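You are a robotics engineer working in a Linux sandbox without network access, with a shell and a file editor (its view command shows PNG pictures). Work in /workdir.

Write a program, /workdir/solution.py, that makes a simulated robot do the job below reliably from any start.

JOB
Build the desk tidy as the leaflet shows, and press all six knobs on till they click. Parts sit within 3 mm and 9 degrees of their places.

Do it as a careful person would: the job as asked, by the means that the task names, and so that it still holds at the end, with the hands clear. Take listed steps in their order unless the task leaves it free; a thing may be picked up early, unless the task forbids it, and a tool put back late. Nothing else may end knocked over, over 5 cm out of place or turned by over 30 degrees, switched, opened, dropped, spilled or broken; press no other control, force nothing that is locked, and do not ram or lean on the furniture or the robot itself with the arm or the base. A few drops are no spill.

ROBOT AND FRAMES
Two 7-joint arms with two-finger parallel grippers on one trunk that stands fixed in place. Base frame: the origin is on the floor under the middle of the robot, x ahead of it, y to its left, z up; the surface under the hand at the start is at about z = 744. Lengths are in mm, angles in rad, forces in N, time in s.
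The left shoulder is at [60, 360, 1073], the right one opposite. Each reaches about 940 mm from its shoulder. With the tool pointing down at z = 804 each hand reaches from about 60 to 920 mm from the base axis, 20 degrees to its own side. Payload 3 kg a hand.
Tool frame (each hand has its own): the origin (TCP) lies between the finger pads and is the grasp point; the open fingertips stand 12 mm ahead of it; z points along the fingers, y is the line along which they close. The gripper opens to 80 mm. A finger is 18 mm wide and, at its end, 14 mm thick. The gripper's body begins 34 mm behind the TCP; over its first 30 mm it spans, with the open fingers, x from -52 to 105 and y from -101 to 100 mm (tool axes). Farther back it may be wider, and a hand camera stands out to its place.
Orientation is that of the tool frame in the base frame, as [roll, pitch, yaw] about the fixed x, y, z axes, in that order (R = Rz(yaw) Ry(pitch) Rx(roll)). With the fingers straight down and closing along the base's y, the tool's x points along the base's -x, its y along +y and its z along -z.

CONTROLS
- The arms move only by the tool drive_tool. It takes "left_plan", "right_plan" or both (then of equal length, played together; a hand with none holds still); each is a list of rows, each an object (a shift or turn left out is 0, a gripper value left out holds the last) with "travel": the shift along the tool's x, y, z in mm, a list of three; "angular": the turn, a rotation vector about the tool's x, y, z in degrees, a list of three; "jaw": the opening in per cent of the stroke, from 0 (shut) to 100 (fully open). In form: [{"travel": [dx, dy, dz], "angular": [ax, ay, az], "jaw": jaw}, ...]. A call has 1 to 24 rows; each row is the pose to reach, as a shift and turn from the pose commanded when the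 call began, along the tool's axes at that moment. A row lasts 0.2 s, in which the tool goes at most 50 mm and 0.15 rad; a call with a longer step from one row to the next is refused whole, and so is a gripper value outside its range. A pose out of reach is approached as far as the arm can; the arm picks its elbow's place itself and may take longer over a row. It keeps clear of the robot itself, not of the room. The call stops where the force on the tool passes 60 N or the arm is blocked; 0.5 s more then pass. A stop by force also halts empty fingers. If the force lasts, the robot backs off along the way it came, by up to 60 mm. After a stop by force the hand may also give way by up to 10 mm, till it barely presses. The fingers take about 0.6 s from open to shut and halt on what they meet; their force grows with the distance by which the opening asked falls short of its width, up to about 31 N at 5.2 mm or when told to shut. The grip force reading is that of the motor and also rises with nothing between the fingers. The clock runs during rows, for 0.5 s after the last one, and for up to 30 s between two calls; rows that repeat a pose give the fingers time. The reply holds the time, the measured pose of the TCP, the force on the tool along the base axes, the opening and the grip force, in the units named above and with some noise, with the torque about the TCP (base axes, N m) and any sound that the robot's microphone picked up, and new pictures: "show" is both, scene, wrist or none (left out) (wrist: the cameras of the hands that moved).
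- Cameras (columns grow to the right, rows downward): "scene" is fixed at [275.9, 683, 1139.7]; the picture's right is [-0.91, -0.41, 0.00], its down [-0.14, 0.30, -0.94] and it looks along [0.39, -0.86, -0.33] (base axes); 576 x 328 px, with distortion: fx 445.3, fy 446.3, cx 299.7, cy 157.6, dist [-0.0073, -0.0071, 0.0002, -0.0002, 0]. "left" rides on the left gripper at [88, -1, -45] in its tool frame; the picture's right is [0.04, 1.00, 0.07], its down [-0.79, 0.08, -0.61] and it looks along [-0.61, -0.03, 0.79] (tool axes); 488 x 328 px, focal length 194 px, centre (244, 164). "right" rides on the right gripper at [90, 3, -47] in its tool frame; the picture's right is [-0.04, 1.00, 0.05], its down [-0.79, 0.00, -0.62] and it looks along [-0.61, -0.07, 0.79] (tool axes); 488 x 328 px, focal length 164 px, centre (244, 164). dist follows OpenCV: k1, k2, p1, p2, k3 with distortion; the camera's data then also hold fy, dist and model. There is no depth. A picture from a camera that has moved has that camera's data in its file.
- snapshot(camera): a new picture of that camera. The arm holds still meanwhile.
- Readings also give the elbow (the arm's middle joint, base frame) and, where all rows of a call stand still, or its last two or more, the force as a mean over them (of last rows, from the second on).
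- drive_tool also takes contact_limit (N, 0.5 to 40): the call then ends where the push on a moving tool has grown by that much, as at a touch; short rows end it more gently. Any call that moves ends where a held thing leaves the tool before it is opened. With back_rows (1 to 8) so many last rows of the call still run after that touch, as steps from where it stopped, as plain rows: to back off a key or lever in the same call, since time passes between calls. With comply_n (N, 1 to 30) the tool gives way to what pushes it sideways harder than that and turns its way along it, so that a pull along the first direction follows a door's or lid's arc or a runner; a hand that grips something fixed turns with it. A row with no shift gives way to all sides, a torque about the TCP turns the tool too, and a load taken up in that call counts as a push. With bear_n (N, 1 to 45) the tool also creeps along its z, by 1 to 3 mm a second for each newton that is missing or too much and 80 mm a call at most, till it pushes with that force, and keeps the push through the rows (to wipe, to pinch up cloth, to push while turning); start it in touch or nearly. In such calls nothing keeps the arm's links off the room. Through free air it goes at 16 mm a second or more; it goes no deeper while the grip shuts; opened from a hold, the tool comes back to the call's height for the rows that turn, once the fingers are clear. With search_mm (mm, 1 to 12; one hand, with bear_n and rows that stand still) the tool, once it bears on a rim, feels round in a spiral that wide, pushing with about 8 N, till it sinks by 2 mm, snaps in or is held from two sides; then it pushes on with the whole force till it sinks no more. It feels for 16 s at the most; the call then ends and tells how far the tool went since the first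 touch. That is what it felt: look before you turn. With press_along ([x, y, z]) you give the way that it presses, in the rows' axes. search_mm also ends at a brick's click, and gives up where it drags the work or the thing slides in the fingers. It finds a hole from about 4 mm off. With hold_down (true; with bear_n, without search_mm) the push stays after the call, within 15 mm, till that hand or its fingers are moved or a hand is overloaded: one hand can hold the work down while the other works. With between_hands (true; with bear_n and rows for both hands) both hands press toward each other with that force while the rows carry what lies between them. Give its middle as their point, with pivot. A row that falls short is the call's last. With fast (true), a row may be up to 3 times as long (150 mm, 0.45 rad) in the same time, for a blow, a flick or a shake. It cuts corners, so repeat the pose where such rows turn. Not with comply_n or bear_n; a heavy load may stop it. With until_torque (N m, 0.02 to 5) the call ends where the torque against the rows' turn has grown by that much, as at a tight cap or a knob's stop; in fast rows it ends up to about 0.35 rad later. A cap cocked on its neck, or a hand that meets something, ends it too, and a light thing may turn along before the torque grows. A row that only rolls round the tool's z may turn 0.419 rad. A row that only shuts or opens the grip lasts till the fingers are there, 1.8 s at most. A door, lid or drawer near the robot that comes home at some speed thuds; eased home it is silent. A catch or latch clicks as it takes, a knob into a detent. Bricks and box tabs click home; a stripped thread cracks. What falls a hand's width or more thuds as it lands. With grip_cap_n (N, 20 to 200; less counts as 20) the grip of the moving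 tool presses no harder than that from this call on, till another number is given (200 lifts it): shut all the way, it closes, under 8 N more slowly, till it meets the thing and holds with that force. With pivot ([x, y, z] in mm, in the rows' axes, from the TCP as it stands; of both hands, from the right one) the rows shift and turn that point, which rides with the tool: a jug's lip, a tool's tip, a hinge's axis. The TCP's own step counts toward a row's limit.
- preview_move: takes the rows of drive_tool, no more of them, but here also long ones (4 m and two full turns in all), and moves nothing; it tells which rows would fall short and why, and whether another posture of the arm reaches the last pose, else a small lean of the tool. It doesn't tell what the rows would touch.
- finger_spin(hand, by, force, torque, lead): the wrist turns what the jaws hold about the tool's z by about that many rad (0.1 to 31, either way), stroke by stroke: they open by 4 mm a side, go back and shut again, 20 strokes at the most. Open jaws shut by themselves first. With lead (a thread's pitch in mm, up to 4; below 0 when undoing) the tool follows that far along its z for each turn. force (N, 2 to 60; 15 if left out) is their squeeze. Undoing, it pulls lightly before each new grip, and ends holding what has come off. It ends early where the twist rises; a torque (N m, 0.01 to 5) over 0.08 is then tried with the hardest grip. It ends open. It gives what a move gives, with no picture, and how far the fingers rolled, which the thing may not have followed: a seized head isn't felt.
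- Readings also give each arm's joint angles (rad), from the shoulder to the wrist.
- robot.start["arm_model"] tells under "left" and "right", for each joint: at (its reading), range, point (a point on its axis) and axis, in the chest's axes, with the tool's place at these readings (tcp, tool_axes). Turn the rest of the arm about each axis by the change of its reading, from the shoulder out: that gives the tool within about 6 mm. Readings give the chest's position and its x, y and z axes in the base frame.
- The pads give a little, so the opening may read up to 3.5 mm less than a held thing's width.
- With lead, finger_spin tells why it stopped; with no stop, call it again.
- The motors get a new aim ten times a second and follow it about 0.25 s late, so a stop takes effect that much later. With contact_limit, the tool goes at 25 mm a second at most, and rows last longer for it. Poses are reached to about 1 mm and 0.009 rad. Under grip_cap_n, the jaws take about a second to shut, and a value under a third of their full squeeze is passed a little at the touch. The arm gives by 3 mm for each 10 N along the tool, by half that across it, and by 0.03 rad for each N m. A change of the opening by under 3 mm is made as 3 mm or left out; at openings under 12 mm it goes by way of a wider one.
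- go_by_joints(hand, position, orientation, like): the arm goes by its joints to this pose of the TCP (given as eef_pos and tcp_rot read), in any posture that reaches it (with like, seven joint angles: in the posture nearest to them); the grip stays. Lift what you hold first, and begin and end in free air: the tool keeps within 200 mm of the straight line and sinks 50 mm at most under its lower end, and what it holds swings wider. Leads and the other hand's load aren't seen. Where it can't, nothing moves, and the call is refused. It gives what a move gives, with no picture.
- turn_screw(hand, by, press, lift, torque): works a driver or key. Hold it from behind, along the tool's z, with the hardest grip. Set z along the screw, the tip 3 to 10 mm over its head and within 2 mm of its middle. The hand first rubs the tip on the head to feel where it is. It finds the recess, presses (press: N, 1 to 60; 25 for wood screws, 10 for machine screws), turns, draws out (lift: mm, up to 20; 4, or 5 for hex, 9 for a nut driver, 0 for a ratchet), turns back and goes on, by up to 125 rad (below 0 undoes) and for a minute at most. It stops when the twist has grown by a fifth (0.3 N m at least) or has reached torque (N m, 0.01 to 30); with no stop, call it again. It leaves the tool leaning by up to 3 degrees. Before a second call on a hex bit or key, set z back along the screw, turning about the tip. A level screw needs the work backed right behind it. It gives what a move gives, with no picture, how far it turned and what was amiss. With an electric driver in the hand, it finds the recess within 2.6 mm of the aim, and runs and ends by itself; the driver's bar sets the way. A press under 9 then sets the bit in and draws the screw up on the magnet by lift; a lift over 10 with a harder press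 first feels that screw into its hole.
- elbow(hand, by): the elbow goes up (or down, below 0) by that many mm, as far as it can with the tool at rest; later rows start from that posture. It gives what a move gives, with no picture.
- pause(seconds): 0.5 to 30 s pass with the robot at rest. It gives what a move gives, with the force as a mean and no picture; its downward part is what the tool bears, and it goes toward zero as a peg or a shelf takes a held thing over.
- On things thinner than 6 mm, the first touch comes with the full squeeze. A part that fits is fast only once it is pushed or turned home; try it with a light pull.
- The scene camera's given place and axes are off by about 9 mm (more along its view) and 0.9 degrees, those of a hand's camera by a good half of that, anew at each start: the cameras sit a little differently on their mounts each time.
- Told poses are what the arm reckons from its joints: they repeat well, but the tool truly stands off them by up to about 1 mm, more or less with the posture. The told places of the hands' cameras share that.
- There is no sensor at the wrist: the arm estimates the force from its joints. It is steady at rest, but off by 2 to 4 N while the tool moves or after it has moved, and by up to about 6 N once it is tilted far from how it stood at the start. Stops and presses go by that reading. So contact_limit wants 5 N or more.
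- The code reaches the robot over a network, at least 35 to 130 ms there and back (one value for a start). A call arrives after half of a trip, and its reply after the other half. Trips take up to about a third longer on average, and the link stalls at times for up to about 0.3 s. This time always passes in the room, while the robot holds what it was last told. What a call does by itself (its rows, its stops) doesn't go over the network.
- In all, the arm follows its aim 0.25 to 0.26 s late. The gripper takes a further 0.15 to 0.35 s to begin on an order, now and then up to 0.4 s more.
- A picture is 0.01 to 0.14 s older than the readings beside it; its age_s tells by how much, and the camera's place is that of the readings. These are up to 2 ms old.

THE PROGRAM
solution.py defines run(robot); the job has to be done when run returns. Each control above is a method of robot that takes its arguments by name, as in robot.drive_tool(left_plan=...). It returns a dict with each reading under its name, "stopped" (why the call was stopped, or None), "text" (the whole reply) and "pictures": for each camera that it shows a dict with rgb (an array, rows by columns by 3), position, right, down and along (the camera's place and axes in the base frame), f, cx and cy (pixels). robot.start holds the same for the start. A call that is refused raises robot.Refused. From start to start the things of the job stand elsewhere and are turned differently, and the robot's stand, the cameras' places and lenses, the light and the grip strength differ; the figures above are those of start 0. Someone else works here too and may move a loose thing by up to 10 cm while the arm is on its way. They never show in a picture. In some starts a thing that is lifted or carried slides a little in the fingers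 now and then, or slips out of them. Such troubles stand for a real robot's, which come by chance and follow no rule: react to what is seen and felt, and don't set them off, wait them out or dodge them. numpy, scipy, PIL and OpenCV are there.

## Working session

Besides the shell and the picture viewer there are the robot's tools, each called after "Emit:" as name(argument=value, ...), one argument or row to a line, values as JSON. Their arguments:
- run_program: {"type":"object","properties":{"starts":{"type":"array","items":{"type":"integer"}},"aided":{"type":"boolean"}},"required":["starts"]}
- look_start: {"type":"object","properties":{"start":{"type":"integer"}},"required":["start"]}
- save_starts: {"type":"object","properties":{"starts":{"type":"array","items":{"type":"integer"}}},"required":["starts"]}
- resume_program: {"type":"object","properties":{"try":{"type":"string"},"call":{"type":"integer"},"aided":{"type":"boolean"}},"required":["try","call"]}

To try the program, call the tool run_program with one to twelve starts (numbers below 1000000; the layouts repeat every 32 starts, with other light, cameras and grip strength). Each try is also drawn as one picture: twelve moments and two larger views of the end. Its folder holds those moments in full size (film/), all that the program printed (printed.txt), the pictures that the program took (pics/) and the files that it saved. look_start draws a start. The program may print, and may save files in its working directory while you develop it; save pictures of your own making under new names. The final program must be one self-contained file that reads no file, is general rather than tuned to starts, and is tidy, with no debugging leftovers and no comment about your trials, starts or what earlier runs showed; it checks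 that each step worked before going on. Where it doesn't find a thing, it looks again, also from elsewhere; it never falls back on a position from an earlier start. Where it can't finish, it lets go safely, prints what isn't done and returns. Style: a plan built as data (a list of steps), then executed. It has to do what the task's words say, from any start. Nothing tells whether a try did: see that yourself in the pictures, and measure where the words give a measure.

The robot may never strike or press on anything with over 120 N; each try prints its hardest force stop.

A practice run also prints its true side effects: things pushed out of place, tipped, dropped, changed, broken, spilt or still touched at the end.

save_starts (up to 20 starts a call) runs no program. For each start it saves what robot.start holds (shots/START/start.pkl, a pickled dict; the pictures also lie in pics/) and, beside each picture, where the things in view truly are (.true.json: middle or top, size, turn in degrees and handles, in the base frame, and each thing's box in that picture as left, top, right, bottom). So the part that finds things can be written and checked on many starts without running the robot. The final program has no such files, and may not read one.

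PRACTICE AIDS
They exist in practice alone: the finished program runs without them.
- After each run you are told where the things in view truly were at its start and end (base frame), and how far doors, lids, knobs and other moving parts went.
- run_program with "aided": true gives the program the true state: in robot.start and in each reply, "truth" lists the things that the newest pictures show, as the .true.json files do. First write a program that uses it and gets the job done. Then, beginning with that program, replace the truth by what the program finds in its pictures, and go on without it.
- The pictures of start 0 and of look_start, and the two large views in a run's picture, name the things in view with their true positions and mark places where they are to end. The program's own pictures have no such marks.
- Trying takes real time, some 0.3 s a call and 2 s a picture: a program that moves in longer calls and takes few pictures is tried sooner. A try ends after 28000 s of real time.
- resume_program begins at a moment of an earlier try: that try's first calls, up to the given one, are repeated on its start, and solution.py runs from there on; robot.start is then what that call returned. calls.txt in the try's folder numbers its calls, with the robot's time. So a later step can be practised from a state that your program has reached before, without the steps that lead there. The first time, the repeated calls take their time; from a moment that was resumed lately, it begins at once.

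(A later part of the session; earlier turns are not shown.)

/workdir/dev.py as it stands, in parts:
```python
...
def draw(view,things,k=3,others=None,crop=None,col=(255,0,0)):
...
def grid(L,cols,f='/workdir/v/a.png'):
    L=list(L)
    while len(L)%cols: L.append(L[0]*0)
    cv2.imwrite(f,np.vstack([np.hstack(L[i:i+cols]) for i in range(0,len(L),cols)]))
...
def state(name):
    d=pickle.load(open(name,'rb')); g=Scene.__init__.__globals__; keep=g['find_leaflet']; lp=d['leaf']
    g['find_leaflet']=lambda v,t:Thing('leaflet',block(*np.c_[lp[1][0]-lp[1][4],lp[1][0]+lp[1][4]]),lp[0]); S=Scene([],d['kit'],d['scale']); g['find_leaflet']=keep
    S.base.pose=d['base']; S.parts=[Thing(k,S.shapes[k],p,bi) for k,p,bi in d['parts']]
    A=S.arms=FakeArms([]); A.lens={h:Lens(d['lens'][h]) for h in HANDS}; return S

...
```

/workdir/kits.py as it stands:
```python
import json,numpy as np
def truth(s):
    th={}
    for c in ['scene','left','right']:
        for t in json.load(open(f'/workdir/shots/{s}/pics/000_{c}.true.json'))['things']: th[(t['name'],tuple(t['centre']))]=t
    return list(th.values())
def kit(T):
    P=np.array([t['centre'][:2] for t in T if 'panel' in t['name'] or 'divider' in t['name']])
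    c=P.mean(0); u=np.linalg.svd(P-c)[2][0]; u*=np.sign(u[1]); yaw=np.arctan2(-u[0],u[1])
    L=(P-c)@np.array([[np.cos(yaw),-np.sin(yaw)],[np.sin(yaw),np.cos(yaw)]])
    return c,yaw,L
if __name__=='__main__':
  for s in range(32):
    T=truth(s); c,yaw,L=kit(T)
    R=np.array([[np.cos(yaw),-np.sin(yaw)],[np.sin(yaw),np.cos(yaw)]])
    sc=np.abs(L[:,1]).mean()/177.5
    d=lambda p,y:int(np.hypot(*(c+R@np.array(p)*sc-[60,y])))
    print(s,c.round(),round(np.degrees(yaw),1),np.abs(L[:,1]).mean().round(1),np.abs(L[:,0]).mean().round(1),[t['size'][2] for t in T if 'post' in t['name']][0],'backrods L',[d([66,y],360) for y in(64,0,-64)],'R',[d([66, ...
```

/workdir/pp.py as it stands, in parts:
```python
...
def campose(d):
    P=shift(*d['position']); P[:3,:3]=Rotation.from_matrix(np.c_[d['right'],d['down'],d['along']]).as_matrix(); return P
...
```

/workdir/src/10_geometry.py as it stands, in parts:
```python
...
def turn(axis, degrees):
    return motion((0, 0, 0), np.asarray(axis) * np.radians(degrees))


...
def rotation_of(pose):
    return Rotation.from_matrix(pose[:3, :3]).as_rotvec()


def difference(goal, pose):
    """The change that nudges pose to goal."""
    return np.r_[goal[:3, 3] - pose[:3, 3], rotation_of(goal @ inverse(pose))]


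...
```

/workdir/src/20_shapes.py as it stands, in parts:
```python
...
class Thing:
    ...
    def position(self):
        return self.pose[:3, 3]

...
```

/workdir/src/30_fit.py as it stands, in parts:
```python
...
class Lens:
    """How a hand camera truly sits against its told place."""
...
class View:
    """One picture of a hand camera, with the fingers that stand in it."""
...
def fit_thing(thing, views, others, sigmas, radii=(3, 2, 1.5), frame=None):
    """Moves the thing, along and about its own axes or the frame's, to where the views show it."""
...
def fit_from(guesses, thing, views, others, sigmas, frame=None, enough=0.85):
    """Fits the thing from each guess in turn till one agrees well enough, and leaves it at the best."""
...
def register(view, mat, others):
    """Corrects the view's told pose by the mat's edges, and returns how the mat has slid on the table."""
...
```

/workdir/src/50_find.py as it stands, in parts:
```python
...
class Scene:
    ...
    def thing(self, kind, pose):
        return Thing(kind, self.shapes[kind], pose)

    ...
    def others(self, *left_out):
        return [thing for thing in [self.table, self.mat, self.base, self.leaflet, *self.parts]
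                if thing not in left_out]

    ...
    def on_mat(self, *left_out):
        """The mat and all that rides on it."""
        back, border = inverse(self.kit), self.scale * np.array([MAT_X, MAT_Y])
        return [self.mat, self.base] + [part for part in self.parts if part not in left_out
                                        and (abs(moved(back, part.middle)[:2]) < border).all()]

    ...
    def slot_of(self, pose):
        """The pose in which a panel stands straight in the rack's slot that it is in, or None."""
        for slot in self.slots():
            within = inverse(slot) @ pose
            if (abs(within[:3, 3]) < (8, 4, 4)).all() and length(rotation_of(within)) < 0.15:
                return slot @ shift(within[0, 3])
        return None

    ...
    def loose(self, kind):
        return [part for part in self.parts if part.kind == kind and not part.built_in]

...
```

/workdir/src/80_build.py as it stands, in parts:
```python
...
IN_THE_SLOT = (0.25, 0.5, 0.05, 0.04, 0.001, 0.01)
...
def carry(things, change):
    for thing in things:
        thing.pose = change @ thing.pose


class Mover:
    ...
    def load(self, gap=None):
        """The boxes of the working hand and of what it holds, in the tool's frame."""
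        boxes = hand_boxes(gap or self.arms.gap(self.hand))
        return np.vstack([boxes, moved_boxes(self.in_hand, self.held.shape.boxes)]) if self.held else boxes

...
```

```bash
cd /workdir && cat pp.py && cat dev.py | head -120 && cat t_main.py t_common.py
```

```text
from dev import *
import json,os
def pics(run):
    L=sorted((int(os.path.basename(f).split('_')[0]),f) for f in glob.glob(f'runs/{run}/pics/*.json'))
    return [(n,f.split('_')[-1][:-5],f) for n,f in L if n]
def campose(d):
    P=shift(*d['position']); P[:3,:3]=Rotation.from_matrix(np.c_[d['right'],d['down'],d['along']]).as_matrix(); return P
if __name__=='__main__':
    run=sys.argv[1]; C=[l.split() for l in open(f'runs/{run}/calls.txt') if 'snapshot' in l]; P=pics(run); print(len(C),len(P))
    for c,(n,h,f) in zip(C,P):
        if int(sys.argv[2])<=int(c[0])<=int(sys.argv[3]): print(c[0],c[1],n,h[0],np.round(json.load(open(f))['position']).astype(int).tolist(),end=' | ')
import glob,pickle,sys,time
for _f in sorted(glob.glob('/workdir/src/[0-9]*.py')): exec(compile(open(_f).read(),_f,'exec'))
np.set_printoptions(precision=2,suppress=True,linewidth=200)
def draw(view,things,k=3,others=None,crop=None,col=(255,0,0)):
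    im=cv2.resize(view.rgb.clip(0,255).astype('u1'),None,fx=k,fy=k,interpolation=cv2.INTER_CUBIC); A=[]
    for t in things:
        p,d=visible_marks(view,t,things if others is None else others)
        for u in project(view.matrix()@t.pose,p)[0]:
            q=np.round((u+.5)*k-.5).astype(int); cv2.circle(im,tuple(q),1 if k>2 else 0,col if t.kind not in('knob','pink','orange') else (0,255,0),-1); A.append(q)
    if crop:
        c=((project(view.matrix(),things[0].boxes[:,0].mean(0)[None])[0][0]+.5)*k); im=cv2.getRectSubPix(im,(crop,crop),tuple(np.round(c).clip(-3000,3000)+.5))
    return im[::-1,::-1,::-1].copy()
def grid(L,cols,f='/workdir/v/a.png'):
    L=list(L)
    while len(L)%cols: L.append(L[0]*0)
    cv2.imwrite(f,np.vstack([np.hstack(L[i:i+cols]) for i in range(0,len(L),cols)]))
def load_survey(path):
    out,T=pickle.load(open(path,'rb')); lens={h:Lens() for h in HANDS}; V=[]
    for o in out:
        t=o['told']; I=o['inner']
        V.append(View(dict(position=t[:3,3],right=t[:3,0],down=t[:3,1],along=t[:3,2],f=I[0,0],fy=I[1,1],cx=I[0,2]+.5,cy=I[1,2]+.5,rgb=o['rgb']),o['hand'],lens[o['hand']],o['tool'],o.get('gap',80)))
    return V,T
def case(n):
    f,K,s,E=pickle.load(open(f'/workdir/cal/{n}.pkl','rb')); V,T=load_survey(f)
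    for v in V: v.lens.error=E[v.hand]
    return V,K,s,T
CASES=sorted(int(f.split('/')[-1][:-4]) for f in glob.glob('/workdir/cal/*.pkl'))
def scene(n):
    V,K,s,T=case(n); lp,parts=pickle.load(open(f'/workdir/cal/{n}.parts','rb'))
    g=Scene.__init__.__globals__; keep=g['find_leaflet']; g['find_leaflet']=lambda v,t:Thing('leaflet',block(*np.c_[lp[1][0]-lp[1][4],lp[1][0]+lp[1][4]]),lp[0])
    S=Scene(V,K,s); g['find_leaflet']=keep; S.parts=[S.thing(k,p) for k,p in parts]
    return V,S,T
def facing(v,c,half=20,k=4,up=Z):
    d=unit(c-v.camera[:3,3]); r=unit(cross(d,up)); P=np.eye(4); P[:3,:3]=np.c_[cross(d,r),r,-d]; P[:3,3]=c
    a=np.arange(-half,half,1/k); return sample(v.rgb,project(v.matrix(),plane(P,a,a))[0],smooth=cv2.INTER_CUBIC).clip(0,255)[...,::-1].astype('u1').copy()
class FakeArms(Arms):
    def __init__(s,V):
        s.lens={v.hand:v.lens for v in V}; s.mount={v.hand:inverse(v.tool)@v.told for v in V}; s.aim=dict(REST)
def tdesc(S,T):
    L=inverse(S.kit)@T; return '%s lean%d hd%d'%((L[:3,3]/S.scale).round().astype(int).tolist(),degrees_between(L[:3,2],-Z)*(1 if L[2,0]<0 else -1),np.degrees(np.arctan2(-L[0,1],L[1,1])))
def why(S,P,part,pose,play=14,n=8,rise=25):
    R=[]
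    for hand in HANDS:
        for g in P.grips[part.kind]:
            for sy in symmetries(part.kind):
                T=pose@sy@g.tool
                if T[2,2]>-.25: continue
                p=posture(hand,T); B=moved_boxes(T,hand_boxes(g.width+play))
                if p.stretch>730: continue
                c,b,o=min((clearance(b[None],o.boxes),i,o.kind) for i,b in enumerate(B) for o in S.others(part))
                R.append((min(c,3)-max(0,p.stretch-711)-(5 if p.strain>1e9 else 0),hand,tdesc(S,T),np.round([p.stretch,p.swivel,p.bend,p.roll]),round(c,1),b,o))
    for r in sorted(R,key=lambda r:-r[0])[:n]: print('    ',*r[1:])
def unpack(o):
    t=o['told']; I=o['inner']
    return View(dict(position=t[:3,3],right=t[:3,0],down=t[:3,1],along=t[:3,2],f=I[0,0],fy=I[1,1],cx=I[0,2]+.5,cy=I[1,2]+.5,rgb=o['rgb']),o['hand'],Lens(o['err']),o['tool'],o.get('gap',80))
def shape_of(kind,s): return (post_shape() if kind=='post' else knob_shape() if kind=='knob' else panel_shape(PANEL_OUTLINES[kind])).scaled(s)
def state(name):
    d=pickle.load(open(name,'rb')); g=Scene.__init__.__globals__; keep=g['find_leaflet']; lp=d['leaf']
    g['find_leaflet']=lambda v,t:Thing('leaflet',block(*np.c_[lp[1][0]-lp[1][4],lp[1][0]+lp[1][4]]),lp[0]); S=Scene([],d['kit'],d['scale']); g['find_leaflet']=keep
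    S.base.pose=d['base']; S.parts=[Thing(k,S.shapes[k],p,bi) for k,p,bi in d['parts']]
    A=S.arms=FakeArms([]); A.lens={h:Lens(d['lens'][h]) for h in HANDS}; return S

_bf=Scene.best_fit
def _bf2(S,k,*a):
    r=_bf(S,k,*a); S.__dict__.setdefault('log',[]).append((k,0,r[1])); return r
Scene.best_fit=_bf2
RESUME=None; LAST=20; P_DROP=0
def run(robot):
    r=Proxy(robot); b=Builder(r); first=0; DROP['p']=P_DROP; DROP['rng']=np.random.default_rng(int(time.time())); ok=True
    try:
        if RESUME: load_state(b,RESUME); first,r.n=map(int,RESUME[:-4].split('_')[-2:])
        else:
            b.survey(); print('scale',b.scene.scale,'kit',b.scene.kit[:3,3],{k:b.scene.missing(k) for k in STOCK if b.scene.missing(k)})
        for i,st in list(enumerate(PLAN))[first:LAST]:
            save_state(b,'state_%d_%d.pkl'%(i,r.n)); print('STEP',i,st.name,'call',r.n); DROP['left']=1
            try: b.do(st)
            except Impasse as e:
                print('IMPASSE',e); ok=False
                if not P_DROP or b.held: break
        save_state(b,'state_%d_%d.pkl'%(LAST,r.n)); b.withdraw(); print('ALL DONE' if ok else 'FAILED')
    except (Trouble,Impasse) as e: print('TROUBLE',e)
    finally: pickle.dump(VIEWS,open('views.pkl','wb')); pickle.dump(LOG,open('log.pkl','wb'))
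    print(' '*2500)
import pickle,time
np.set_printoptions(precision=2,suppress=True,linewidth=200)
def d6(a,b):
    d=difference(a,b); d[3:]=np.degrees(d[3:]); return d
def pack(v): return dict(hand=v.hand,tool=v.tool,told=v.told,inner=v.inner,rgb=v.rgb.astype('u1'),gap=getattr(v,'gap',80),err=v.lens.error)
def save_state(b,name):
    S=b.scene
    pickle.dump(dict(kit=S.kit,scale=S.scale,base=S.base.pose,leaf=(S.leaflet.pose,S.leaflet.shape.boxes[0]),parts=[(p.kind,p.pose,p.built_in) for p in S.parts],lens={h:b.arms.lens[h].error for h in HANDS},hand=b.hand,command=b.arms.command,bias=b.arms.bias),open(name,'wb'))
LOG=[]
class Proxy:
    def __init__(s,r,n=0): s.r=r; s.n=n; s.drop=0; s.start=r.start; s.Refused=r.Refused; s.truth=r.start.get('truth')
    def __getattr__(s,k):
        def f(**a):
            if k=='drive_tool' and s.drop:
                (key,rows),=a.items(); n=int(min(len(rows),DROP['rng'].choice([4,5,5,7,9,12,15,20]))); rows=rows[:n]; rows[max(0,n-2)]['jaw']=min(100,s.drop/.8); s.drop=0
                s.r.drive_tool(**{key:rows}); o=s.r.drive_tool(**{key:[{'jaw':0}]}); s.n+=2; o['stopped']='TEST row %d: the held thing left the tool'%n
            else: s.n+=1; o=getattr(s.r,k)(**a)
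            s.truth=o.get('truth') or s.truth
            LOG.append((s.n,k,{q:o[q] for q in o if q=='t' or q.startswith(('left_','right_'))}))
            x={q:o[q] for q in o if not q.startswith(('left_','right_','chest','left joints','right joints','stopped in')) and q not in('t','text','pictures','truth','stops so far') and o[q]}
            if x: print('    #%d'%s.n,str(x).replace('the force on the tool changed by as much as was asked; the commanded pose now lies on the row\'s line, as far along as the tool got','contact')[:300])
            return o
        return f
def load_state(b,name):
    d=pickle.load(open(name,'rb')); g=globals(); keep=g['find_leaflet']; lp=d['leaf']
    g['find_leaflet']=lambda v,t:Thing('leaflet',block(*np.c_[lp[1][0]-lp[1][4],lp[1][0]+lp[1][4]]),lp[0]); S=b.scene=Scene([],d['kit'],d['scale']); g['find_leaflet']=keep
    S.base.pose=d['base']; S.parts=[Thing(k,S.shapes[k],p,bi) for k,p,bi in d['parts']]
    for h in HANDS: b.arms.lens[h].error=d['lens'][h]
    b.hand,b.arms.bias=d['hand'],d['bias']; b.arms.command=d.get('command',b.arms.command); b.arms.doubt={h:covariance(.5,.002 if 'command' in d else .008) for h in HANDS}; b.planner=Planner(S,b.arms)
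def tdesc(S,T):
    L=inverse(S.kit)@T; return '%s lean%d hd%d'%((L[:3,3]/S.scale).round().astype(int).tolist(),degrees_between(L[:3,2],-Z)*(1 if L[2,0]<0 else -1),np.degrees(np.arctan2(-L[0,1],L[1,1])))
VIEWS=[]
def wrap(cls,name,after,before=None):
    if not hasattr(cls,name): return
    f=getattr(cls,name)
    def g(s,*a,**k):
        c=before(s,*a,**k) if before else None; r=f(s,*a,**k)
        if after: after(s,c,r,*a,**k)
        return r
    setattr(cls,name,g)
_fe=fit_edges; FITS=[]
def fit_edges(*a):
    f=_fe(*a)
    if len(a[2])==9: FITS.append(f)
    return f
def keep(b,v):
    v.gap=b.arms.gap(v.hand); VIEWS.append((b.arms.robot.n,pack(v),[(p.kind,p.pose,p.built_in,p is b.held) for p in b.scene.parts],b.arms.robot.truth))
def _obs(b,c,v,*a,**k):
    d=d6(b.scene.kit,c)[[0,1,5]]; f=max(FITS,key=lambda f:f.agreement)
    if FITS[0].agreement<.8 or abs(d*[1,1,4]).max()>1.5: print('  #%d kit %.2f %.2f/%d'%(b.arms.robot.n,FITS[0].agreement,f.agreement,f.count),d)
    keep(b,v)
wrap(Builder,'observe',_obs,lambda b,*a,**k:(FITS.clear(),b.scene.kit)[1])
wrap(Builder,'refit',lambda b,c,f,p,*a,**k:print('  #%d refit'%b.arms.robot.n,p.kind,'%.2f/%d'%(f.agreement,f.count),d6(p.pose,c)[[0,1,2,5]]),lambda b,p,*a,**k:p.pose)
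_ff=fit_from; LASTFIT=[None]
def fit_from(*a,**k):
    LASTFIT[0]=_ff(*a,**k); return LASTFIT[0]
wrap(Builder,'look_at_seat',lambda b,c,r,p,s:print('  #%d refit seat %.2f/%d'%(b.arms.robot.n,LASTFIT[0].agreement,LASTFIT[0].count),d6(p.pose,s)[[0,1,2,5]]))
_ft=fit_thing; FT=[]
def fit_thing(*a,**k):
    FT.append(_ft(*a,**k)); return FT[-1]
wrap(Builder,'check_hold',lambda b,c,f,*a,**k:print('  #%d hold %.2f/%d'%(b.arms.robot.n,FT[0].agreement,FT[0].count),d6(b.in_hand,c)),lambda b,*a,**k:(FT.clear(),b.in_hand)[1])
SLOG=[]; wrap(Scene,'best_fit',lambda S,c,r,k,*a:SLOG.append((k,0,r[1])))
wrap(Builder,'find_kit',lambda b,c,r:pickle.dump(([pack(v) for v in r[0]],b.arms.robot.truth),open('sv.pkl','wb')))
def _fih(b,c,f,V):
    print('  #%d WIDE%d %.2f/%d'%(b.arms.robot.n,len(V),f.agreement,f.count),d6(inverse(V[0].tool)@b.held.pose@inverse(b.in_hand),np.eye(4)))
    if len(V)>1: [keep(b,v) for v in V]
wrap(Builder,'find_in_hand',_fih)
wrap(Builder,'steer',lambda b,c,r,g,h:print('  steer',(b.foot(b.held.pose)-b.foot(g))@g[:3,:3],d6(b.held.pose,g)[3:]))
wrap(Builder,'lower',lambda b,c,r,g,h,*a,**k:print('  lower',round(r,1),round(h,1),(b.foot(b.held.pose)-b.foot(g))@g[:3,:3],b.arms.force(b.hand)))
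def _true(b,c,f,v):
    T=b.arms.robot.truth; p=b.held
    if not T: return
    S=np.vstack(p.shape.solids); mid=(S.min(0)+S.max(0))/2; pose=v.tool@c; m=moved(pose,mid)
    t=min(T,key=lambda t:length(t['centre']-m)); d=t['centre']-m; tilt=degrees_between(pose[:3,2],Z); tilt=min(tilt,180-tilt)
    if p.kind in t['name'] and length(d)<25 and (length(d)>1.9 or abs(min(t['tilt'],180-t['tilt'])-tilt)>1.9): print('  SLID',p.kind,'true-believed in tool axes',d@v.tool[:3,:3],'tilt',t['tilt'],round(tilt),'after fit',(t['centre']-moved(p.pose,mid))@v.tool[:3,:3])
wrap(Builder,'check_hold',_true,lambda b,*a,**k:b.in_hand)
def _pick(b):
    t=b.transfer; print(' pick',t.hand,round(t.cost,1),tdesc(b.scene,t.start.pose@t.take),'->',tdesc(b.scene,t.end.pose@t.leave),'' if t.end.final else 'STOPOVER','t=%d'%b.arms.reading['t'])
wrap(Builder,'pick',None,_pick)
wrap(Planner,'reroute',lambda P,c,r,t,i,s:r and print(' REROUTE',tdesc(P.scene,t.end.pose@t.leave),t.end.final))
wrap(Planner,'rake',lambda P,c,r,p:print(' RAKE',pdesc(P.scene,p),r and (r[0],tdesc(P.scene,r[1]),(r[2]@P.scene.kit[:3,:3]).round())))
def pdesc(S,p): return '%s@%s z%s y%s'%(p.kind,(moved(inverse(S.kit),p.middle)/S.scale).round().astype(int).tolist(),(p.pose[:3,2]@S.kit[:3,:3]).round(1).tolist(),round(abs(p.pose[2,1]),2))
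DROP=dict(p=0,rng=np.random.default_rng(0),left=0)
def _trav(b,*a,**k):
    if b.held and DROP['left']>0 and DROP['rng'].random()<DROP['p']: b.arms.robot.drop=b.arms.gap(b.hand)+10; DROP['left']-=1
wrap(Builder,'travel',None,_trav)
def _fetch(b,st):
    if getattr(b,'searched',0): b.searched=0; save_state(b,'state_%d_%d.pkl'%(PLAN.index(st),b.arms.robot.n))
wrap(Builder,'fetch',None,_fetch)
wrap(Builder,'push',lambda b,c,r,f:print('  push',b.clicked,max([o.get(b.hand+'_ft_force',[0,0,0]) for n,k,o in LOG[c:]],key=lambda f:f[2])),lambda b,f:len(LOG))
def _srch(b,c,r,k,*a):
    b.searched=1; new=[p for p in b.scene.parts if p not in c[1]]
    if SLOG[c[0]:] or any(map(b.scene.missing,STOCK)): print(' searched #%d-%d missing'%(c[2],b.arms.robot.n),[k for k in STOCK if b.scene.missing(k)],[pdesc(b.scene,p) for p in new],[(round(float(s),2),round(float(g),2)) for a,s,g in SLOG[c[0]:] if s<1 or g>.5][-5:])
wrap(Builder,'search',_srch,lambda b,*a:(len(SLOG),list(b.scene.parts),b.arms.robot.n))
wrap(Builder,'press_top',None,lambda b,p,f:print(' PRESS_TOP',p.kind))
def _track(A,c,r,h,sent,doubt):
    d=d6(A.command[h],sent); LOG[-1][2]['miss']=d6(A.told_pose(h),sent); LOG[-1][2]['fix']=d; LOG[-1][2]['hand']=h; LOG[-1][2]['stop']=np.any(doubt)
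wrap(Arms,'track',_track)
```

```bash
cd /workdir && cat runs/031_start1008/printed.txt | uniq -c | head -30; python pp.py 031_start1008 280 290; echo; python pp.py 031_start1008 1030 1075; cat mont.py | head -20
```

```text
      1 front middle post: the post part slipped out of the fingers
      1 left teal back panel: the teal part is not where it was
     13 right teal back panel: the teal part is not where it was
      1 left yellow side panel: the yellow part is not where it was
      1 left yellow side panel: the yellow part is not on its seat
      1 left yellow side panel: the yellow part had to be drawn into the open
      1 Stopped: no part for it is to be seen. Not done: left yellow side panel, right yellow side panel, purple divider, orange middle panel, left pink front panel, right pink front panel, back middle knob, back left knob, back right knob, front middle knob, front right knob, front left knob.
492 492
282 514.7 319 r [527, -83, 944] | 285 520.9 322 r [462, -57, 944] | 287 523.4 325 r [517, -57, 894] | 
492 492
1030 2386.6 1095 l [507, 153, 973] | 1032 2390.7 1097 l [403, 32, 982] | 1034 2394.3 1099 l [484, -82, 972] | 1036 2397.9 1101 l [493, 31, 1032] | 1042 2419.6 1107 r [504, -53, 946] | 1044 2421.8 1109 r [504, -53, 889] | 1052 2433.4 1118 r [649, -284, 976] | 1063 2452.1 1129 r [592, -237, 943] | 1066 2457.1 1132 r [425, -407, 943] | 1070 2464.9 1136 r [592, -366, 961] | 1072 2469.2 1138 r [472, -438, 968] | 1074 2473.5 1140 r [377, -322, 976] | import sys,cv2,numpy as np
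# mont.py out scale cols rot files...
out,s,cols,rot=sys.argv[1],float(sys.argv[2]),int(sys.argv[3]),int(sys.argv[4])
ims=[]
for f in sys.argv[5:]:
    i=cv2.imread(f)
    if rot: i=cv2.rotate(i,cv2.ROTATE_180)
    i=cv2.resize(i,None,fx=s,fy=s,interpolation=cv2.INTER_CUBIC if s>=1 else cv2.INTER_AREA)
    cv2.putText(i,f.split('/')[-1][:-4],(4,16),0,.55,(0,255,255),1); ims.append(i)
H=max(i.shape[0] for i in ims);W=max(i.shape[1] for i in ims)
ims=[cv2.copyMakeBorder(i,0,H-i.shape[0],0,W-i.shape[1],0) for i in ims]
while len(ims)%cols: ims.append(ims[0]*0)
cv2.imwrite(out,np.vstack([np.hstack(ims[i:i+cols]) for i in range(0,len(ims),cols)]))
```

```bash
cd /workdir && R=runs/031_start1008/pics; python mont.py v/a.png 1.3 2 1 $R/322_right.png $R/325_right.png $R/1107_right.png $R/1109_right.png $R/1118_right.png $R/1129_right.png
```

```text
(no output)
```

View /workdir/v/a.png

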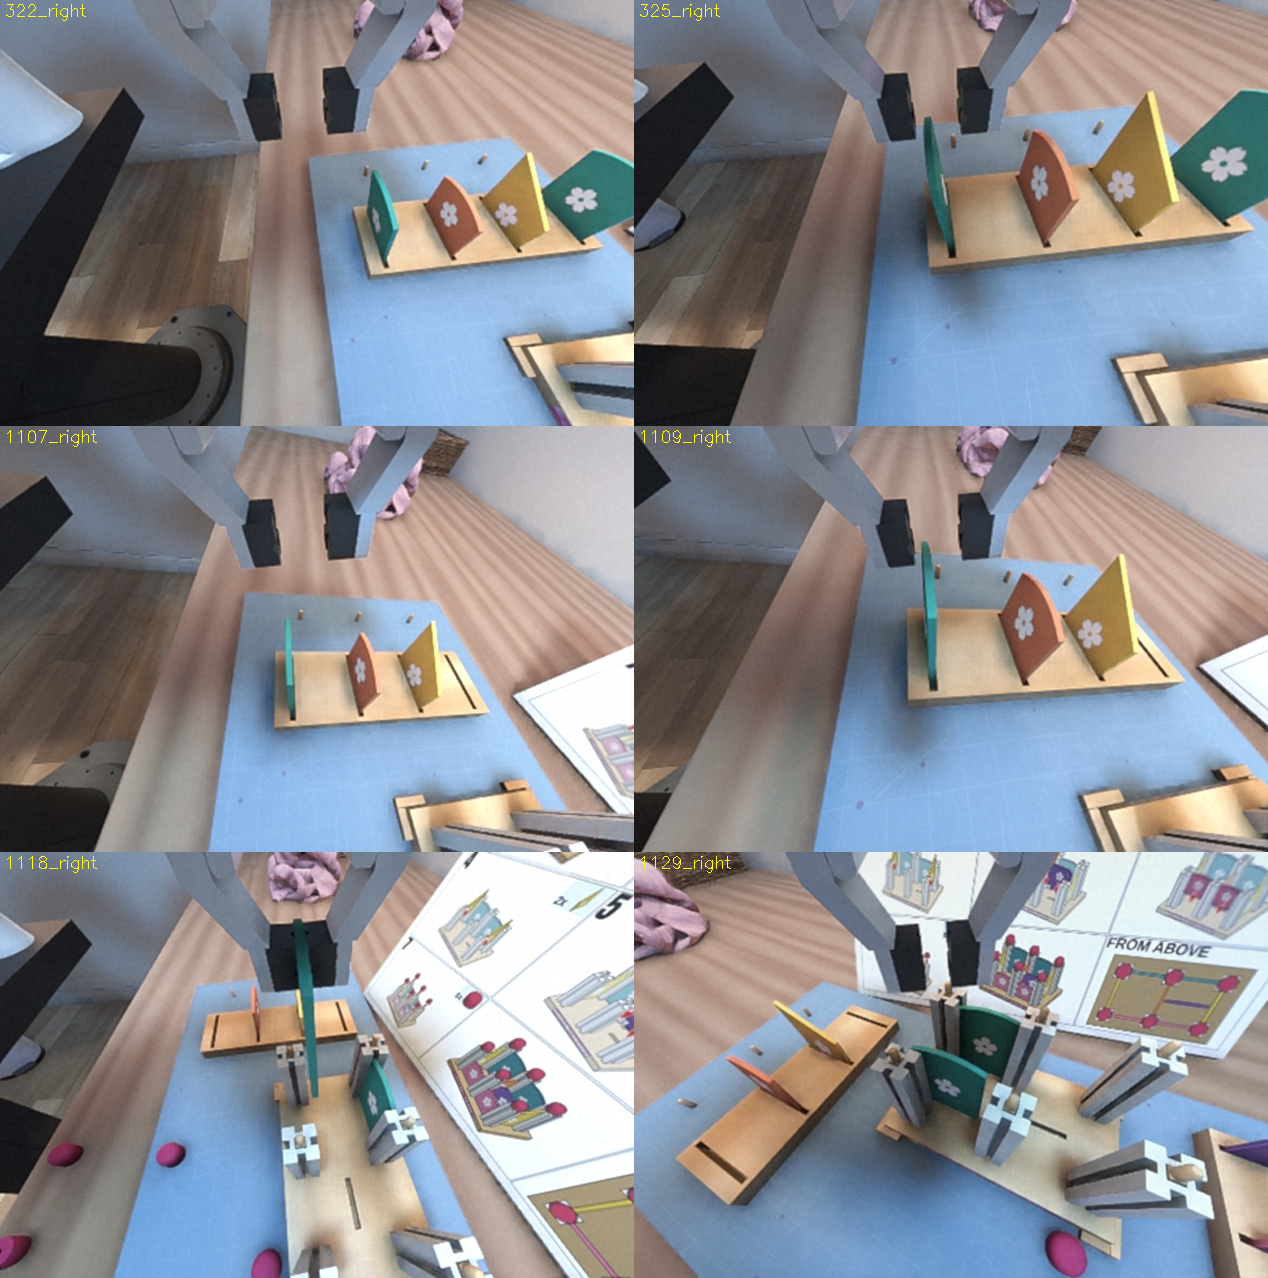

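```bash
cd /workdir && ls runs/032_start1008/*.pkl | head -30 | tr '\n' ' '; cat > m53.py <<'E'
from pp import *
def plainview(run,n,hand,ref,gap):
    d=json.load(open(f'runs/{run}/pics/{n:03d}_{hand}.json')); d['rgb']=cv2.imread(f'runs/{run}/pics/{n:03d}_{hand}.png')[...,::-1]
    o=next(o for _,o,_,_ in ref if o['hand']==hand); mount=inverse(o['tool'])@o['told']
    return View(d,hand,Lens(o['err']),campose(d)@inverse(mount),gap)
if __name__=='__main__':
    ref=pickle.load(open('runs/032_start1008/views.pkl','rb'))
    S=state(glob.glob('runs/032_start1008/state_6_*.pkl')[0]); L=[]
    p=min(S.loose('teal'),key=lambda p:p.position[0]); print(inverse(S.kit)@p.pose)
    for n in (322,325,470,472):
        v=plainview('031_start1008',n,'right',ref,18)
        ch=register(v,S.mat,S.others()); carry(S.on_mat(),ch); print(n,'mat',difference(ch@S.kit,S.kit))
        slot=S.slot_of(p.pose)
        for lean in (0,2.5,-2.5,4,-4):
            q=S.thing('teal',slot@turn(X,lean)); f=fit_thing(q,[v],S.others(p),IN_THE_SLOT,(4,3,2,1.5)); print('  ',lean,round(f.agreement,2),f.count,np.degrees(rotation_of(inverse(slot)@q.pose)),(inverse(slot)@q.pose)[:3,3])
        f=fit_from([slot@turn(X,l) for l in (0,2.5,-2.5)],p,[v],S.others(),IN_THE_SLOT)
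        L.append(draw(v,[p],5,S.others(),crop=620))
    grid(L,2)
E
python m53.py
```

```text
runs/032_start1008/log.pkl runs/032_start1008/state_0_68.pkl runs/032_start1008/state_10_292.pkl runs/032_start1008/state_11_316.pkl runs/032_start1008/state_12_336.pkl runs/032_start1008/state_13_357.pkl runs/032_start1008/state_14_377.pkl runs/032_start1008/state_15_402.pkl runs/032_start1008/state_16_424.pkl runs/032_start1008/state_17_456.pkl runs/032_start1008/state_17_476.pkl runs/032_start1008/state_18_499.pkl runs/032_start1008/state_19_525.pkl runs/032_start1008/state_1_88.pkl runs/032_start1008/state_20_550.pkl runs/032_start1008/state_2_109.pkl runs/032_start1008/state_3_130.pkl runs/032_start1008/state_4_160.pkl runs/032_start1008/state_5_180.pkl runs/032_start1008/state_6_200.pkl runs/032_start1008/state_7_220.pkl runs/032_start1008/state_8_240.pkl runs/032_start1008/state_9_271.pkl runs/032_start1008/sv.pkl runs/032_start1008/views.pkl [[ -0.02  -1.    -0.   -83.56]
 [  1.    -0.02   0.   175.85]
 [ -0.    -0.     1.     2.51]
 [  0.     0.     0.     1.  ]]
322 mat [ 0.01 -0.13  0.   -0.   -0.   -0.  ]
   0 0.48 52 [-1.28  0.    0.21] [0.16 0.61 0.  ]
   2.5 0.18 52 [ 1.07 -0.    0.2 ] [0.04 0.3  0.01]
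   -2.5 0.88 52 [-4.64  0.01 -0.16] [ 0.15 -0.    0.  ]
   4 0.12 52 [ 3.06 -0.    0.06] [0.03 0.11 0.01]
   -4 0.87 53 [-4.67  0.   -0.14] [ 0.14 -0.03  0.01]
325 mat [ 0.07 -0.05  0.   -0.   -0.   -0.  ]
   0 0.49 74 [-0.71  0.    0.03] [ 0.02 -0.15  0.  ]
   2.5 0.35 58 [ 1.83  0.01 -0.39] [0.02 0.19 0.01]
   -2.5 0.43 44 [-1.78  0.    0.17] [-0.01 -0.23  0.01]
   4 0.24 75 [ 3.96  0.02 -0.54] [0.05 0.58 0.04]
   -4 0.69 51 [-5.19  0.03  0.66] [ 0.1  -1.04  0.07]
470 mat [ 0.11 -0.15  0.   -0.   -0.   -0.  ]
   0 0.42 52 [-1.29  0.    0.26] [0.15 0.65 0.  ]
   2.5 0.17 52 [ 1.49 -0.    0.31] [0.07 0.34 0.02]
   -2.5 0.83 52 [-4.63  0.01 -0.15] [ 0.18 -0.02  0.01]
   4 0.14 52 [ 3.42  0.   -0.02] [0.01 0.02 0.  ]
   -4 0.85 52 [-4.67  0.01 -0.14] [ 0.19 -0.06  0.01]
472 mat [-0.06  0.03  0.    0.    0.    0.  ]
   0 0.58 74 [-0.47  0.01  0.11] [ 0.08 -0.13  0.  ]
   2.5 0.45 55 [ 2.37  0.01 -0.52] [0.02 0.4  0.02]
   -2.5 0.39 42 [-1.79  0.    0.06] [ 0.02 -0.14  0.01]
   4 0.3 71 [ 3.96  0.01 -0.21] [0.01 0.22 0.02]
   -4 0.72 58 [-5.26  0.03  0.84] [ 0.12 -1.03  0.07]
```

View /workdir/v/a.png

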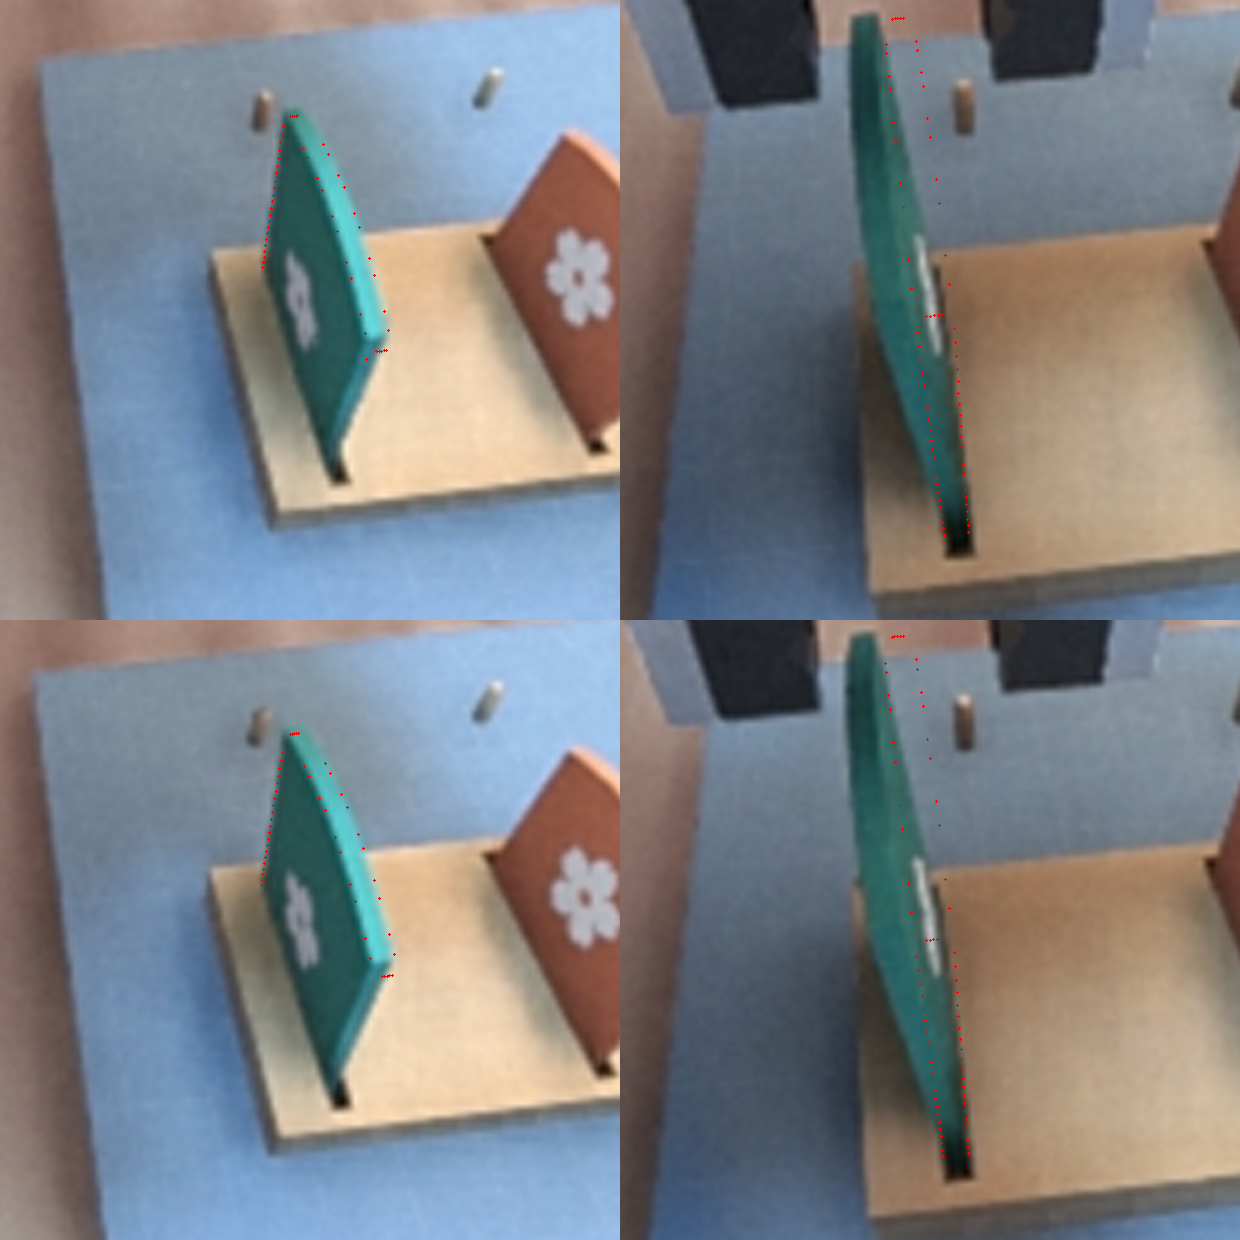

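```bash
cd /workdir && ls runs/031_start1008 runs/031_start1008/film; sed -n 1040,1068p runs/031_start1008/calls.txt | cut -c1-150; python - <<'E'
import pickle
V=pickle.load(open('runs/032_start1008/sv.pkl','rb'))[1]
for t in V: print(t['name'],t['centre'],t.get('size'))
E
```

```text
runs/031_start1008:
calls.txt
film
film.png
pics
printed.txt
solution.py

runs/031_start1008/film:
00_0s.png
01_51s.png
02_133s.png
03_269s.png
04_469s.png
05_733s.png
06_1022s.png
07_1260s.png
08_1552s.png
09_2164s.png
10_2705s.png
11_3262s.png
1040 2418.6 s drive_tool
1041 2419.6 s drive_tool
1042 2419.6 s snapshot
1043 2421.8 s drive_tool
1044 2421.8 s snapshot
1045 2423.6 s drive_tool
1046 2425.0 s drive_tool
1047 2426.1 s drive_tool
1048 2427.3 s drive_tool
1049 2428.4 s drive_tool
1050 2429.6 s drive_tool
1051 2433.4 s drive_tool
1052 2433.4 s snapshot
1053 2434.6 s drive_tool
1054 2436.0 s drive_tool
1055 2436.7 s drive_tool
1056 2437.5 s drive_tool
1057 2438.2 s drive_tool
1058 2442.8 s drive_tool
1059 2445.7 s drive_tool
1060 2447.1 s drive_tool
1061 2448.2 s drive_tool
1062 2452.0 s drive_tool
1063 2452.1 s snapshot
1064 2455.7 s drive_tool
1065 2457.1 s drive_tool
1066 2457.1 s snapshot
1067 2459.3 s drive_tool
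1068 2461.1 s drive_tool
grooved post [571.0, 207.0, 785.0] [20.0, 20.0, 74.0]
grooved post [493.0, 75.0, 795.0] [20.0, 20.0, 74.0]
grooved post [727.0, 23.0, 795.0] [20.0, 20.0, 74.0]
grooved post [506.0, -484.0, 785.0] [20.0, 20.0, 74.0]
grooved post [511.0, -133.0, 795.0] [20.0, 20.0, 74.0]
grooved post [675.0, -510.0, 785.0] [20.0, 20.0, 74.0]
teal tidy panel [694.0, 12.0, 796.0] [51.0, 4.0, 70.0]
teal tidy panel [528.0, 29.0, 796.0] [51.0, 4.0, 70.0]
yellow tidy panel [638.0, 17.0, 795.0] [51.0, 4.0, 69.0]
yellow tidy panel [491.0, -321.0, 795.0] [51.0, 4.0, 69.0]
orange tidy panel [583.0, 23.0, 790.0] [51.0, 4.0, 57.0]
purple divider [656.0, -338.0, 789.0] [56.0, 4.0, 56.0]
pink tidy panel [601.0, -332.0, 782.0] [51.0, 4.0, 43.0]
pink tidy panel [546.0, -326.0, 782.0] [51.0, 4.0, 43.0]
raspberry knob [422.0, -174.0, 756.0] [20.0, 20.0, 16.0]
raspberry knob [555.0, -204.0, 766.0] [20.0, 20.0, 16.0]
```

```bash
cd /workdir && grep -h " kit 0\." runs/02[5-9]*/printed.txt runs/03*/printed.txt | awk '{print $4}' | sort | head -20 | tr '\n' ' '; echo; grep -c "" runs/032*/printed.txt; sed -n '/STEP 10/,/STEP 11/p' runs/032_start1005/printed.txt | cut -c1-170
```

```text
0.68/138 0.75/143 0.76/55 0.79/29 0.79/99 0.95/153 0.95/199 0.96/149 0.96/159 0.98/197 0.98/267 0.99/139 
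runs/032_start1001/printed.txt:295
runs/032_start1005/printed.txt:265
runs/032_start1008/printed.txt:232
runs/032_start1011/printed.txt:213
STEP 10 purple divider call 284
 pick left 4.6 [-90, -189, 63] lean0 hd-90 -> [49, -35, 66] lean0 hd-90  t=475
  #288 refit purple 0.86/62 [-0.41 -0.07 -0.    0.41]
  #290 refit purple 0.84/81 [-0.25 -0.01  0.01 -0.09]
  #295 hold 0.89/46 [-0.56  0.09 -0.44  0.04  0.12  0.06]
  steer [-0.07  0.06 22.27] [ 0.13 -0.41 -0.03]
  #298 hold 0.88/43 [ 0.24 -0.1  -0.06  0.03  0.13 -0.12]
  steer [-0.92 -0.03  9.99] [ 0.41 -0.34  0.12]
    #303 {'stopped': "stopped in row 6 (left hand): contact"}
  lower 4.9 4.3 [-0.75 -0.08  9.06] [ 0.4  0.  -0.1]
  steer [-0.37  0.17 10.21] [ 0.18 -0.3   0.12]
    #308 {'stopped': "stopped in row 7 (left hand): contact"}
  lower 4.2 4.3 [-0.1   0.35  8.35] [ 0.6 -0.4  0.7]
  steer [ 0.05 -0.11 10.78] [ 0.23 -0.24  0.12]
    #313 {'stopped': "stopped in row 7 (left hand): contact"}
  lower 3.6 4.3 [ 0.3  -0.77  7.76] [-0.5  0.4  0.3]
purple divider: it does not go in
  #319 WIDE2 0.95/134 [-0.88 -0.01  0.51 -0.04  0.47 -0.03]
 REROUTE [49, -34, 66] lean0 hd-90 True
  #321 hold 0.92/49 [0.01 0.13 0.8  0.05 0.15 0.08]
  steer [-0.09 -0.54 21.95] [ 0.29  0.06 -0.24]
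  #324 hold 0.97/39 [ 1.56 -0.14 -0.45 -0.02  0.93 -0.09]
  steer [-0.14  0.23 10.49] [-0.07  0.01  0.13]
    #330 {'stopped': "stopped in row 7 (left hand): contact"}
  lower 3.7 4.3 [-0.16 -0.07  7.89] [ 1.9 -0.7  0.8]
  steer [-0.33 -0.35  9.99] [-0.07  0.01  0.13]
    #335 {'stopped': "stopped in row 6 (left hand): contact"}
  lower 3.7 4.3 [-0.44  0.16  7.89] [ 0.5 -0.6  1. ]
  steer [-0.52 -0.04  9.88] [-0.07  0.01  0.13]
    #340 {'stopped': "stopped in row 6 (left hand): contact"}
  lower 3.6 4.3 [-0.42 -0.75  7.78] [0.1 0.4 0. ]
purple divider: it does not go in
  #346 WIDE2 0.95/120 [-0.48  0.07 -0.2  -0.01 -1.11 -0.  ]
 REROUTE [-90, -189, 63] lean0 hd-90 False
  #348 hold 0.98/44 [0.19 0.06 0.28 0.02 0.05 0.02]
  steer [-0.27  0.37 25.12] [ 0.14 -0.03  0.23]
  #351 hold 0.98/40 [-0.22 -0.14 -0.31  0.03  0.13 -0.06]
  steer [ 0.1  -0.32 14.07] [0.22 0.04 0.29]
  lower 0.1 6.1 [-0.13 -0.7   6.17] [-1.2  0.6 -0.9]
  lower 1.3 -1.0 [ 0.   -0.42  0.17] [ 0.8 -0.7  2.1]
 pick left 4.6 [-90, -190, 63] lean0 hd-90 -> [49, -35, 66] lean0 hd-89  t=587
  #362 refit purple 0.93/62 [ 0.37 -0.05  0.    0.09]
  #364 refit purple 0.90/48 [-0.5  -0.39  0.01 -0.28]
  #369 hold 0.94/48 [ 0.79  0.14  0.3  -0.04  0.98  0.11]
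  steer [ 0.39 -0.15 22.82] [-0.01 -0.08 -0.05]
  #373 hold 0.95/40 [-0.18 -0.24 -0.18 -0.   -0.12 -0.15]
  steer [ 0.24  0.21 10.16] [-0.07 -0.11  0.09]
  lower -0.4 4.3 [0.14 0.28 3.86] [-0.5  0.2  1.7]
  lower 0.6 2.0 [0.14 0.18 2.56] [-0.5 -0.3  0.7]
  #383 refit seat 0.97/76 [-0.06  0.05  0.66  0.37]
STEP 11 orange middle panel call 383
```

```bash
cd /workdir && grep -n "purple\|TAB\|GROOVED" src/20_shapes.py; for r in runs/02[5-9]*/printed.txt runs/03[02]*/printed.txt; do n=$(sed -n '/STEP 10/,/STEP 11/p' $r | grep -c "lower [3-9]\.[0-9] 4"); echo -n "$n "; done; echo; cat runs/02[5-9]*/printed.txt runs/03*/printed.txt | grep -E "^[a-z ]+: " | sed -E 's/^(left |right |back |front |middle )+//' | sort | uniq -c | sort -rn | head -40
```

```text
17:PANEL_THICKNESS, TAB = 4.0, 9.0
32:    "purple": [(-18, 0), (18, 0), (18, TAB), (30, TAB), (30, 51), (21, 60), (-21, 60), (-30, 51),
33:               (-30, TAB), (-18, TAB)],
38:           "pink": (0.65, 0.35), "purple": (0.33, 0.62), "knob": (0.97, 0.58)}
39:GROOVED = ("teal", "yellow", "orange", "pink")
40:STOCK = {"post": 6, "teal": 2, "yellow": 2, "purple": 1, "orange": 1, "pink": 2, "knob": 6}
0 3 0 0 0 0 0 0 0 0 0 0 0 0 0 0 0 0 0 0 0 0 0 0 0 0 0 0 0 0 1 0 0 0 0 0 0 0 0 0 0 0 0 6 0 0 
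     54 post: the post part had to be drawn into the open
     15 teal back panel: the teal part is not where it was
     15 post: the post part slipped out of the fingers
     15 post: it jams on its way down
      9 post: the post part cannot be reached: the fingers met something
      9 knob: the knob part is not where it was
      7 purple divider: it does not go in
      6 pink front panel: it has slid in the fingers
      5 yellow side panel: it has slid in the fingers
      5 post: it has slid in the fingers
      4 purple divider: the purple part had to be drawn into the open
      4 post: the post part lies where no hand gets at it
      4 post: the post part is not where it was
      4 knob: the knob part slipped out of the fingers
      2 purple divider: the purple part slipped out of the fingers
      2 purple divider: it has slid in the fingers
      2 post: it does not go in
      2 orange middle panel: it does not go in
      2 knob: the knob part had to be drawn into the open
      1 yellow side panel: the yellow part is not where it was
      1 yellow side panel: the yellow part is not on its seat
      1 yellow side panel: the yellow part had to be drawn into the open
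      1 yellow side panel: it jams on its way down
      1 yellow side panel: it does not go in
      1 teal back panel: the teal part slipped out of the fingers
      1 post: the post part is not on its seat
      1 post: the post part is not in the fingers, which closed to 0.0 mm
      1 post: the arm stopped on its way (right hand out of reach, approached as far as the arm can)
      1 post: it cannot be brought over its place
      1 knob: the knob part cannot be reached: the fingers met something
      1 knob: the arm stopped on its way (left hand out of reach, approached as far as the arm can)
      1 knob: it has slid in the fingers
```

```bash
cd /workdir && python br.py 032_start1001 3500; python - <<'E'
from dev import *
from kits import *
for s in range(32):
    try:
        k=kit(truth(s)); print(s,np.round(np.hstack(k),1) if not hasattr(k,'shape') else k,end=' | ')
    except Exception as e: print(s,e); break
E
```

```text
== runs/032_start1001
0 post#68: rake <76 post@[185,77,1]z[1,-,-]y> rake <96 post@[192,74,1]z[1,-,-]y> rake <117 post@[185,52,1]z[1,-,]y,teal@[87,189,41]z[-.1,,1]y.09> rake <137 post@[185,50,1]z[1,-,-]y> R2(10>9)
1 post#171: rake <181 post@[186,45,1]z[-1,.1,-]y> rake <202 post@[186,38,1]z[-1,.1,-]y> rake <221 post@[189,49,1]z[-1,.1,]y> rake <241 post@[188,63,1]z[-1,.1,-]y> L2(0>0)
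2 post#274: rake <282 post@[188,50,1]z[-1,.1,-]y> rake <302 post@[187,39,1]z[-1,.1,]y> rake <322 post@[187,30,1]z[-1,.1,]y> rake <343 post@[187,37,1]z[-1,.1,]y> R2(0>0)
3 post#376: rake <385 post@[186,44,1]z[-1,.1,-]y> rake <405 post@[188,40,1]z[-1,.1,-]y> rake <424 post@[185,44,1]z[1,,-]y> rake <445 post@[189,46,1]z[1,,]y> R2(0>0) !is not where it was! <463 post@[-155,-53,29]z[-,-,1]y> R2(0>0)
15 knob#744: L3(-14>-15) PRESS
16 knob#784: L3(0>0) PRESS
17 knob#825: R3(0>0) PRESS
19 knob#891: rake <900 knob@[-156,227,-2]z[,,1]y> R4(14>15) ALL DONE
0 all the input arrays must have same number of dimensions, but the array at index 0 has 1 dimension(s) and the array at index 2 has 2 dimension(s)
```

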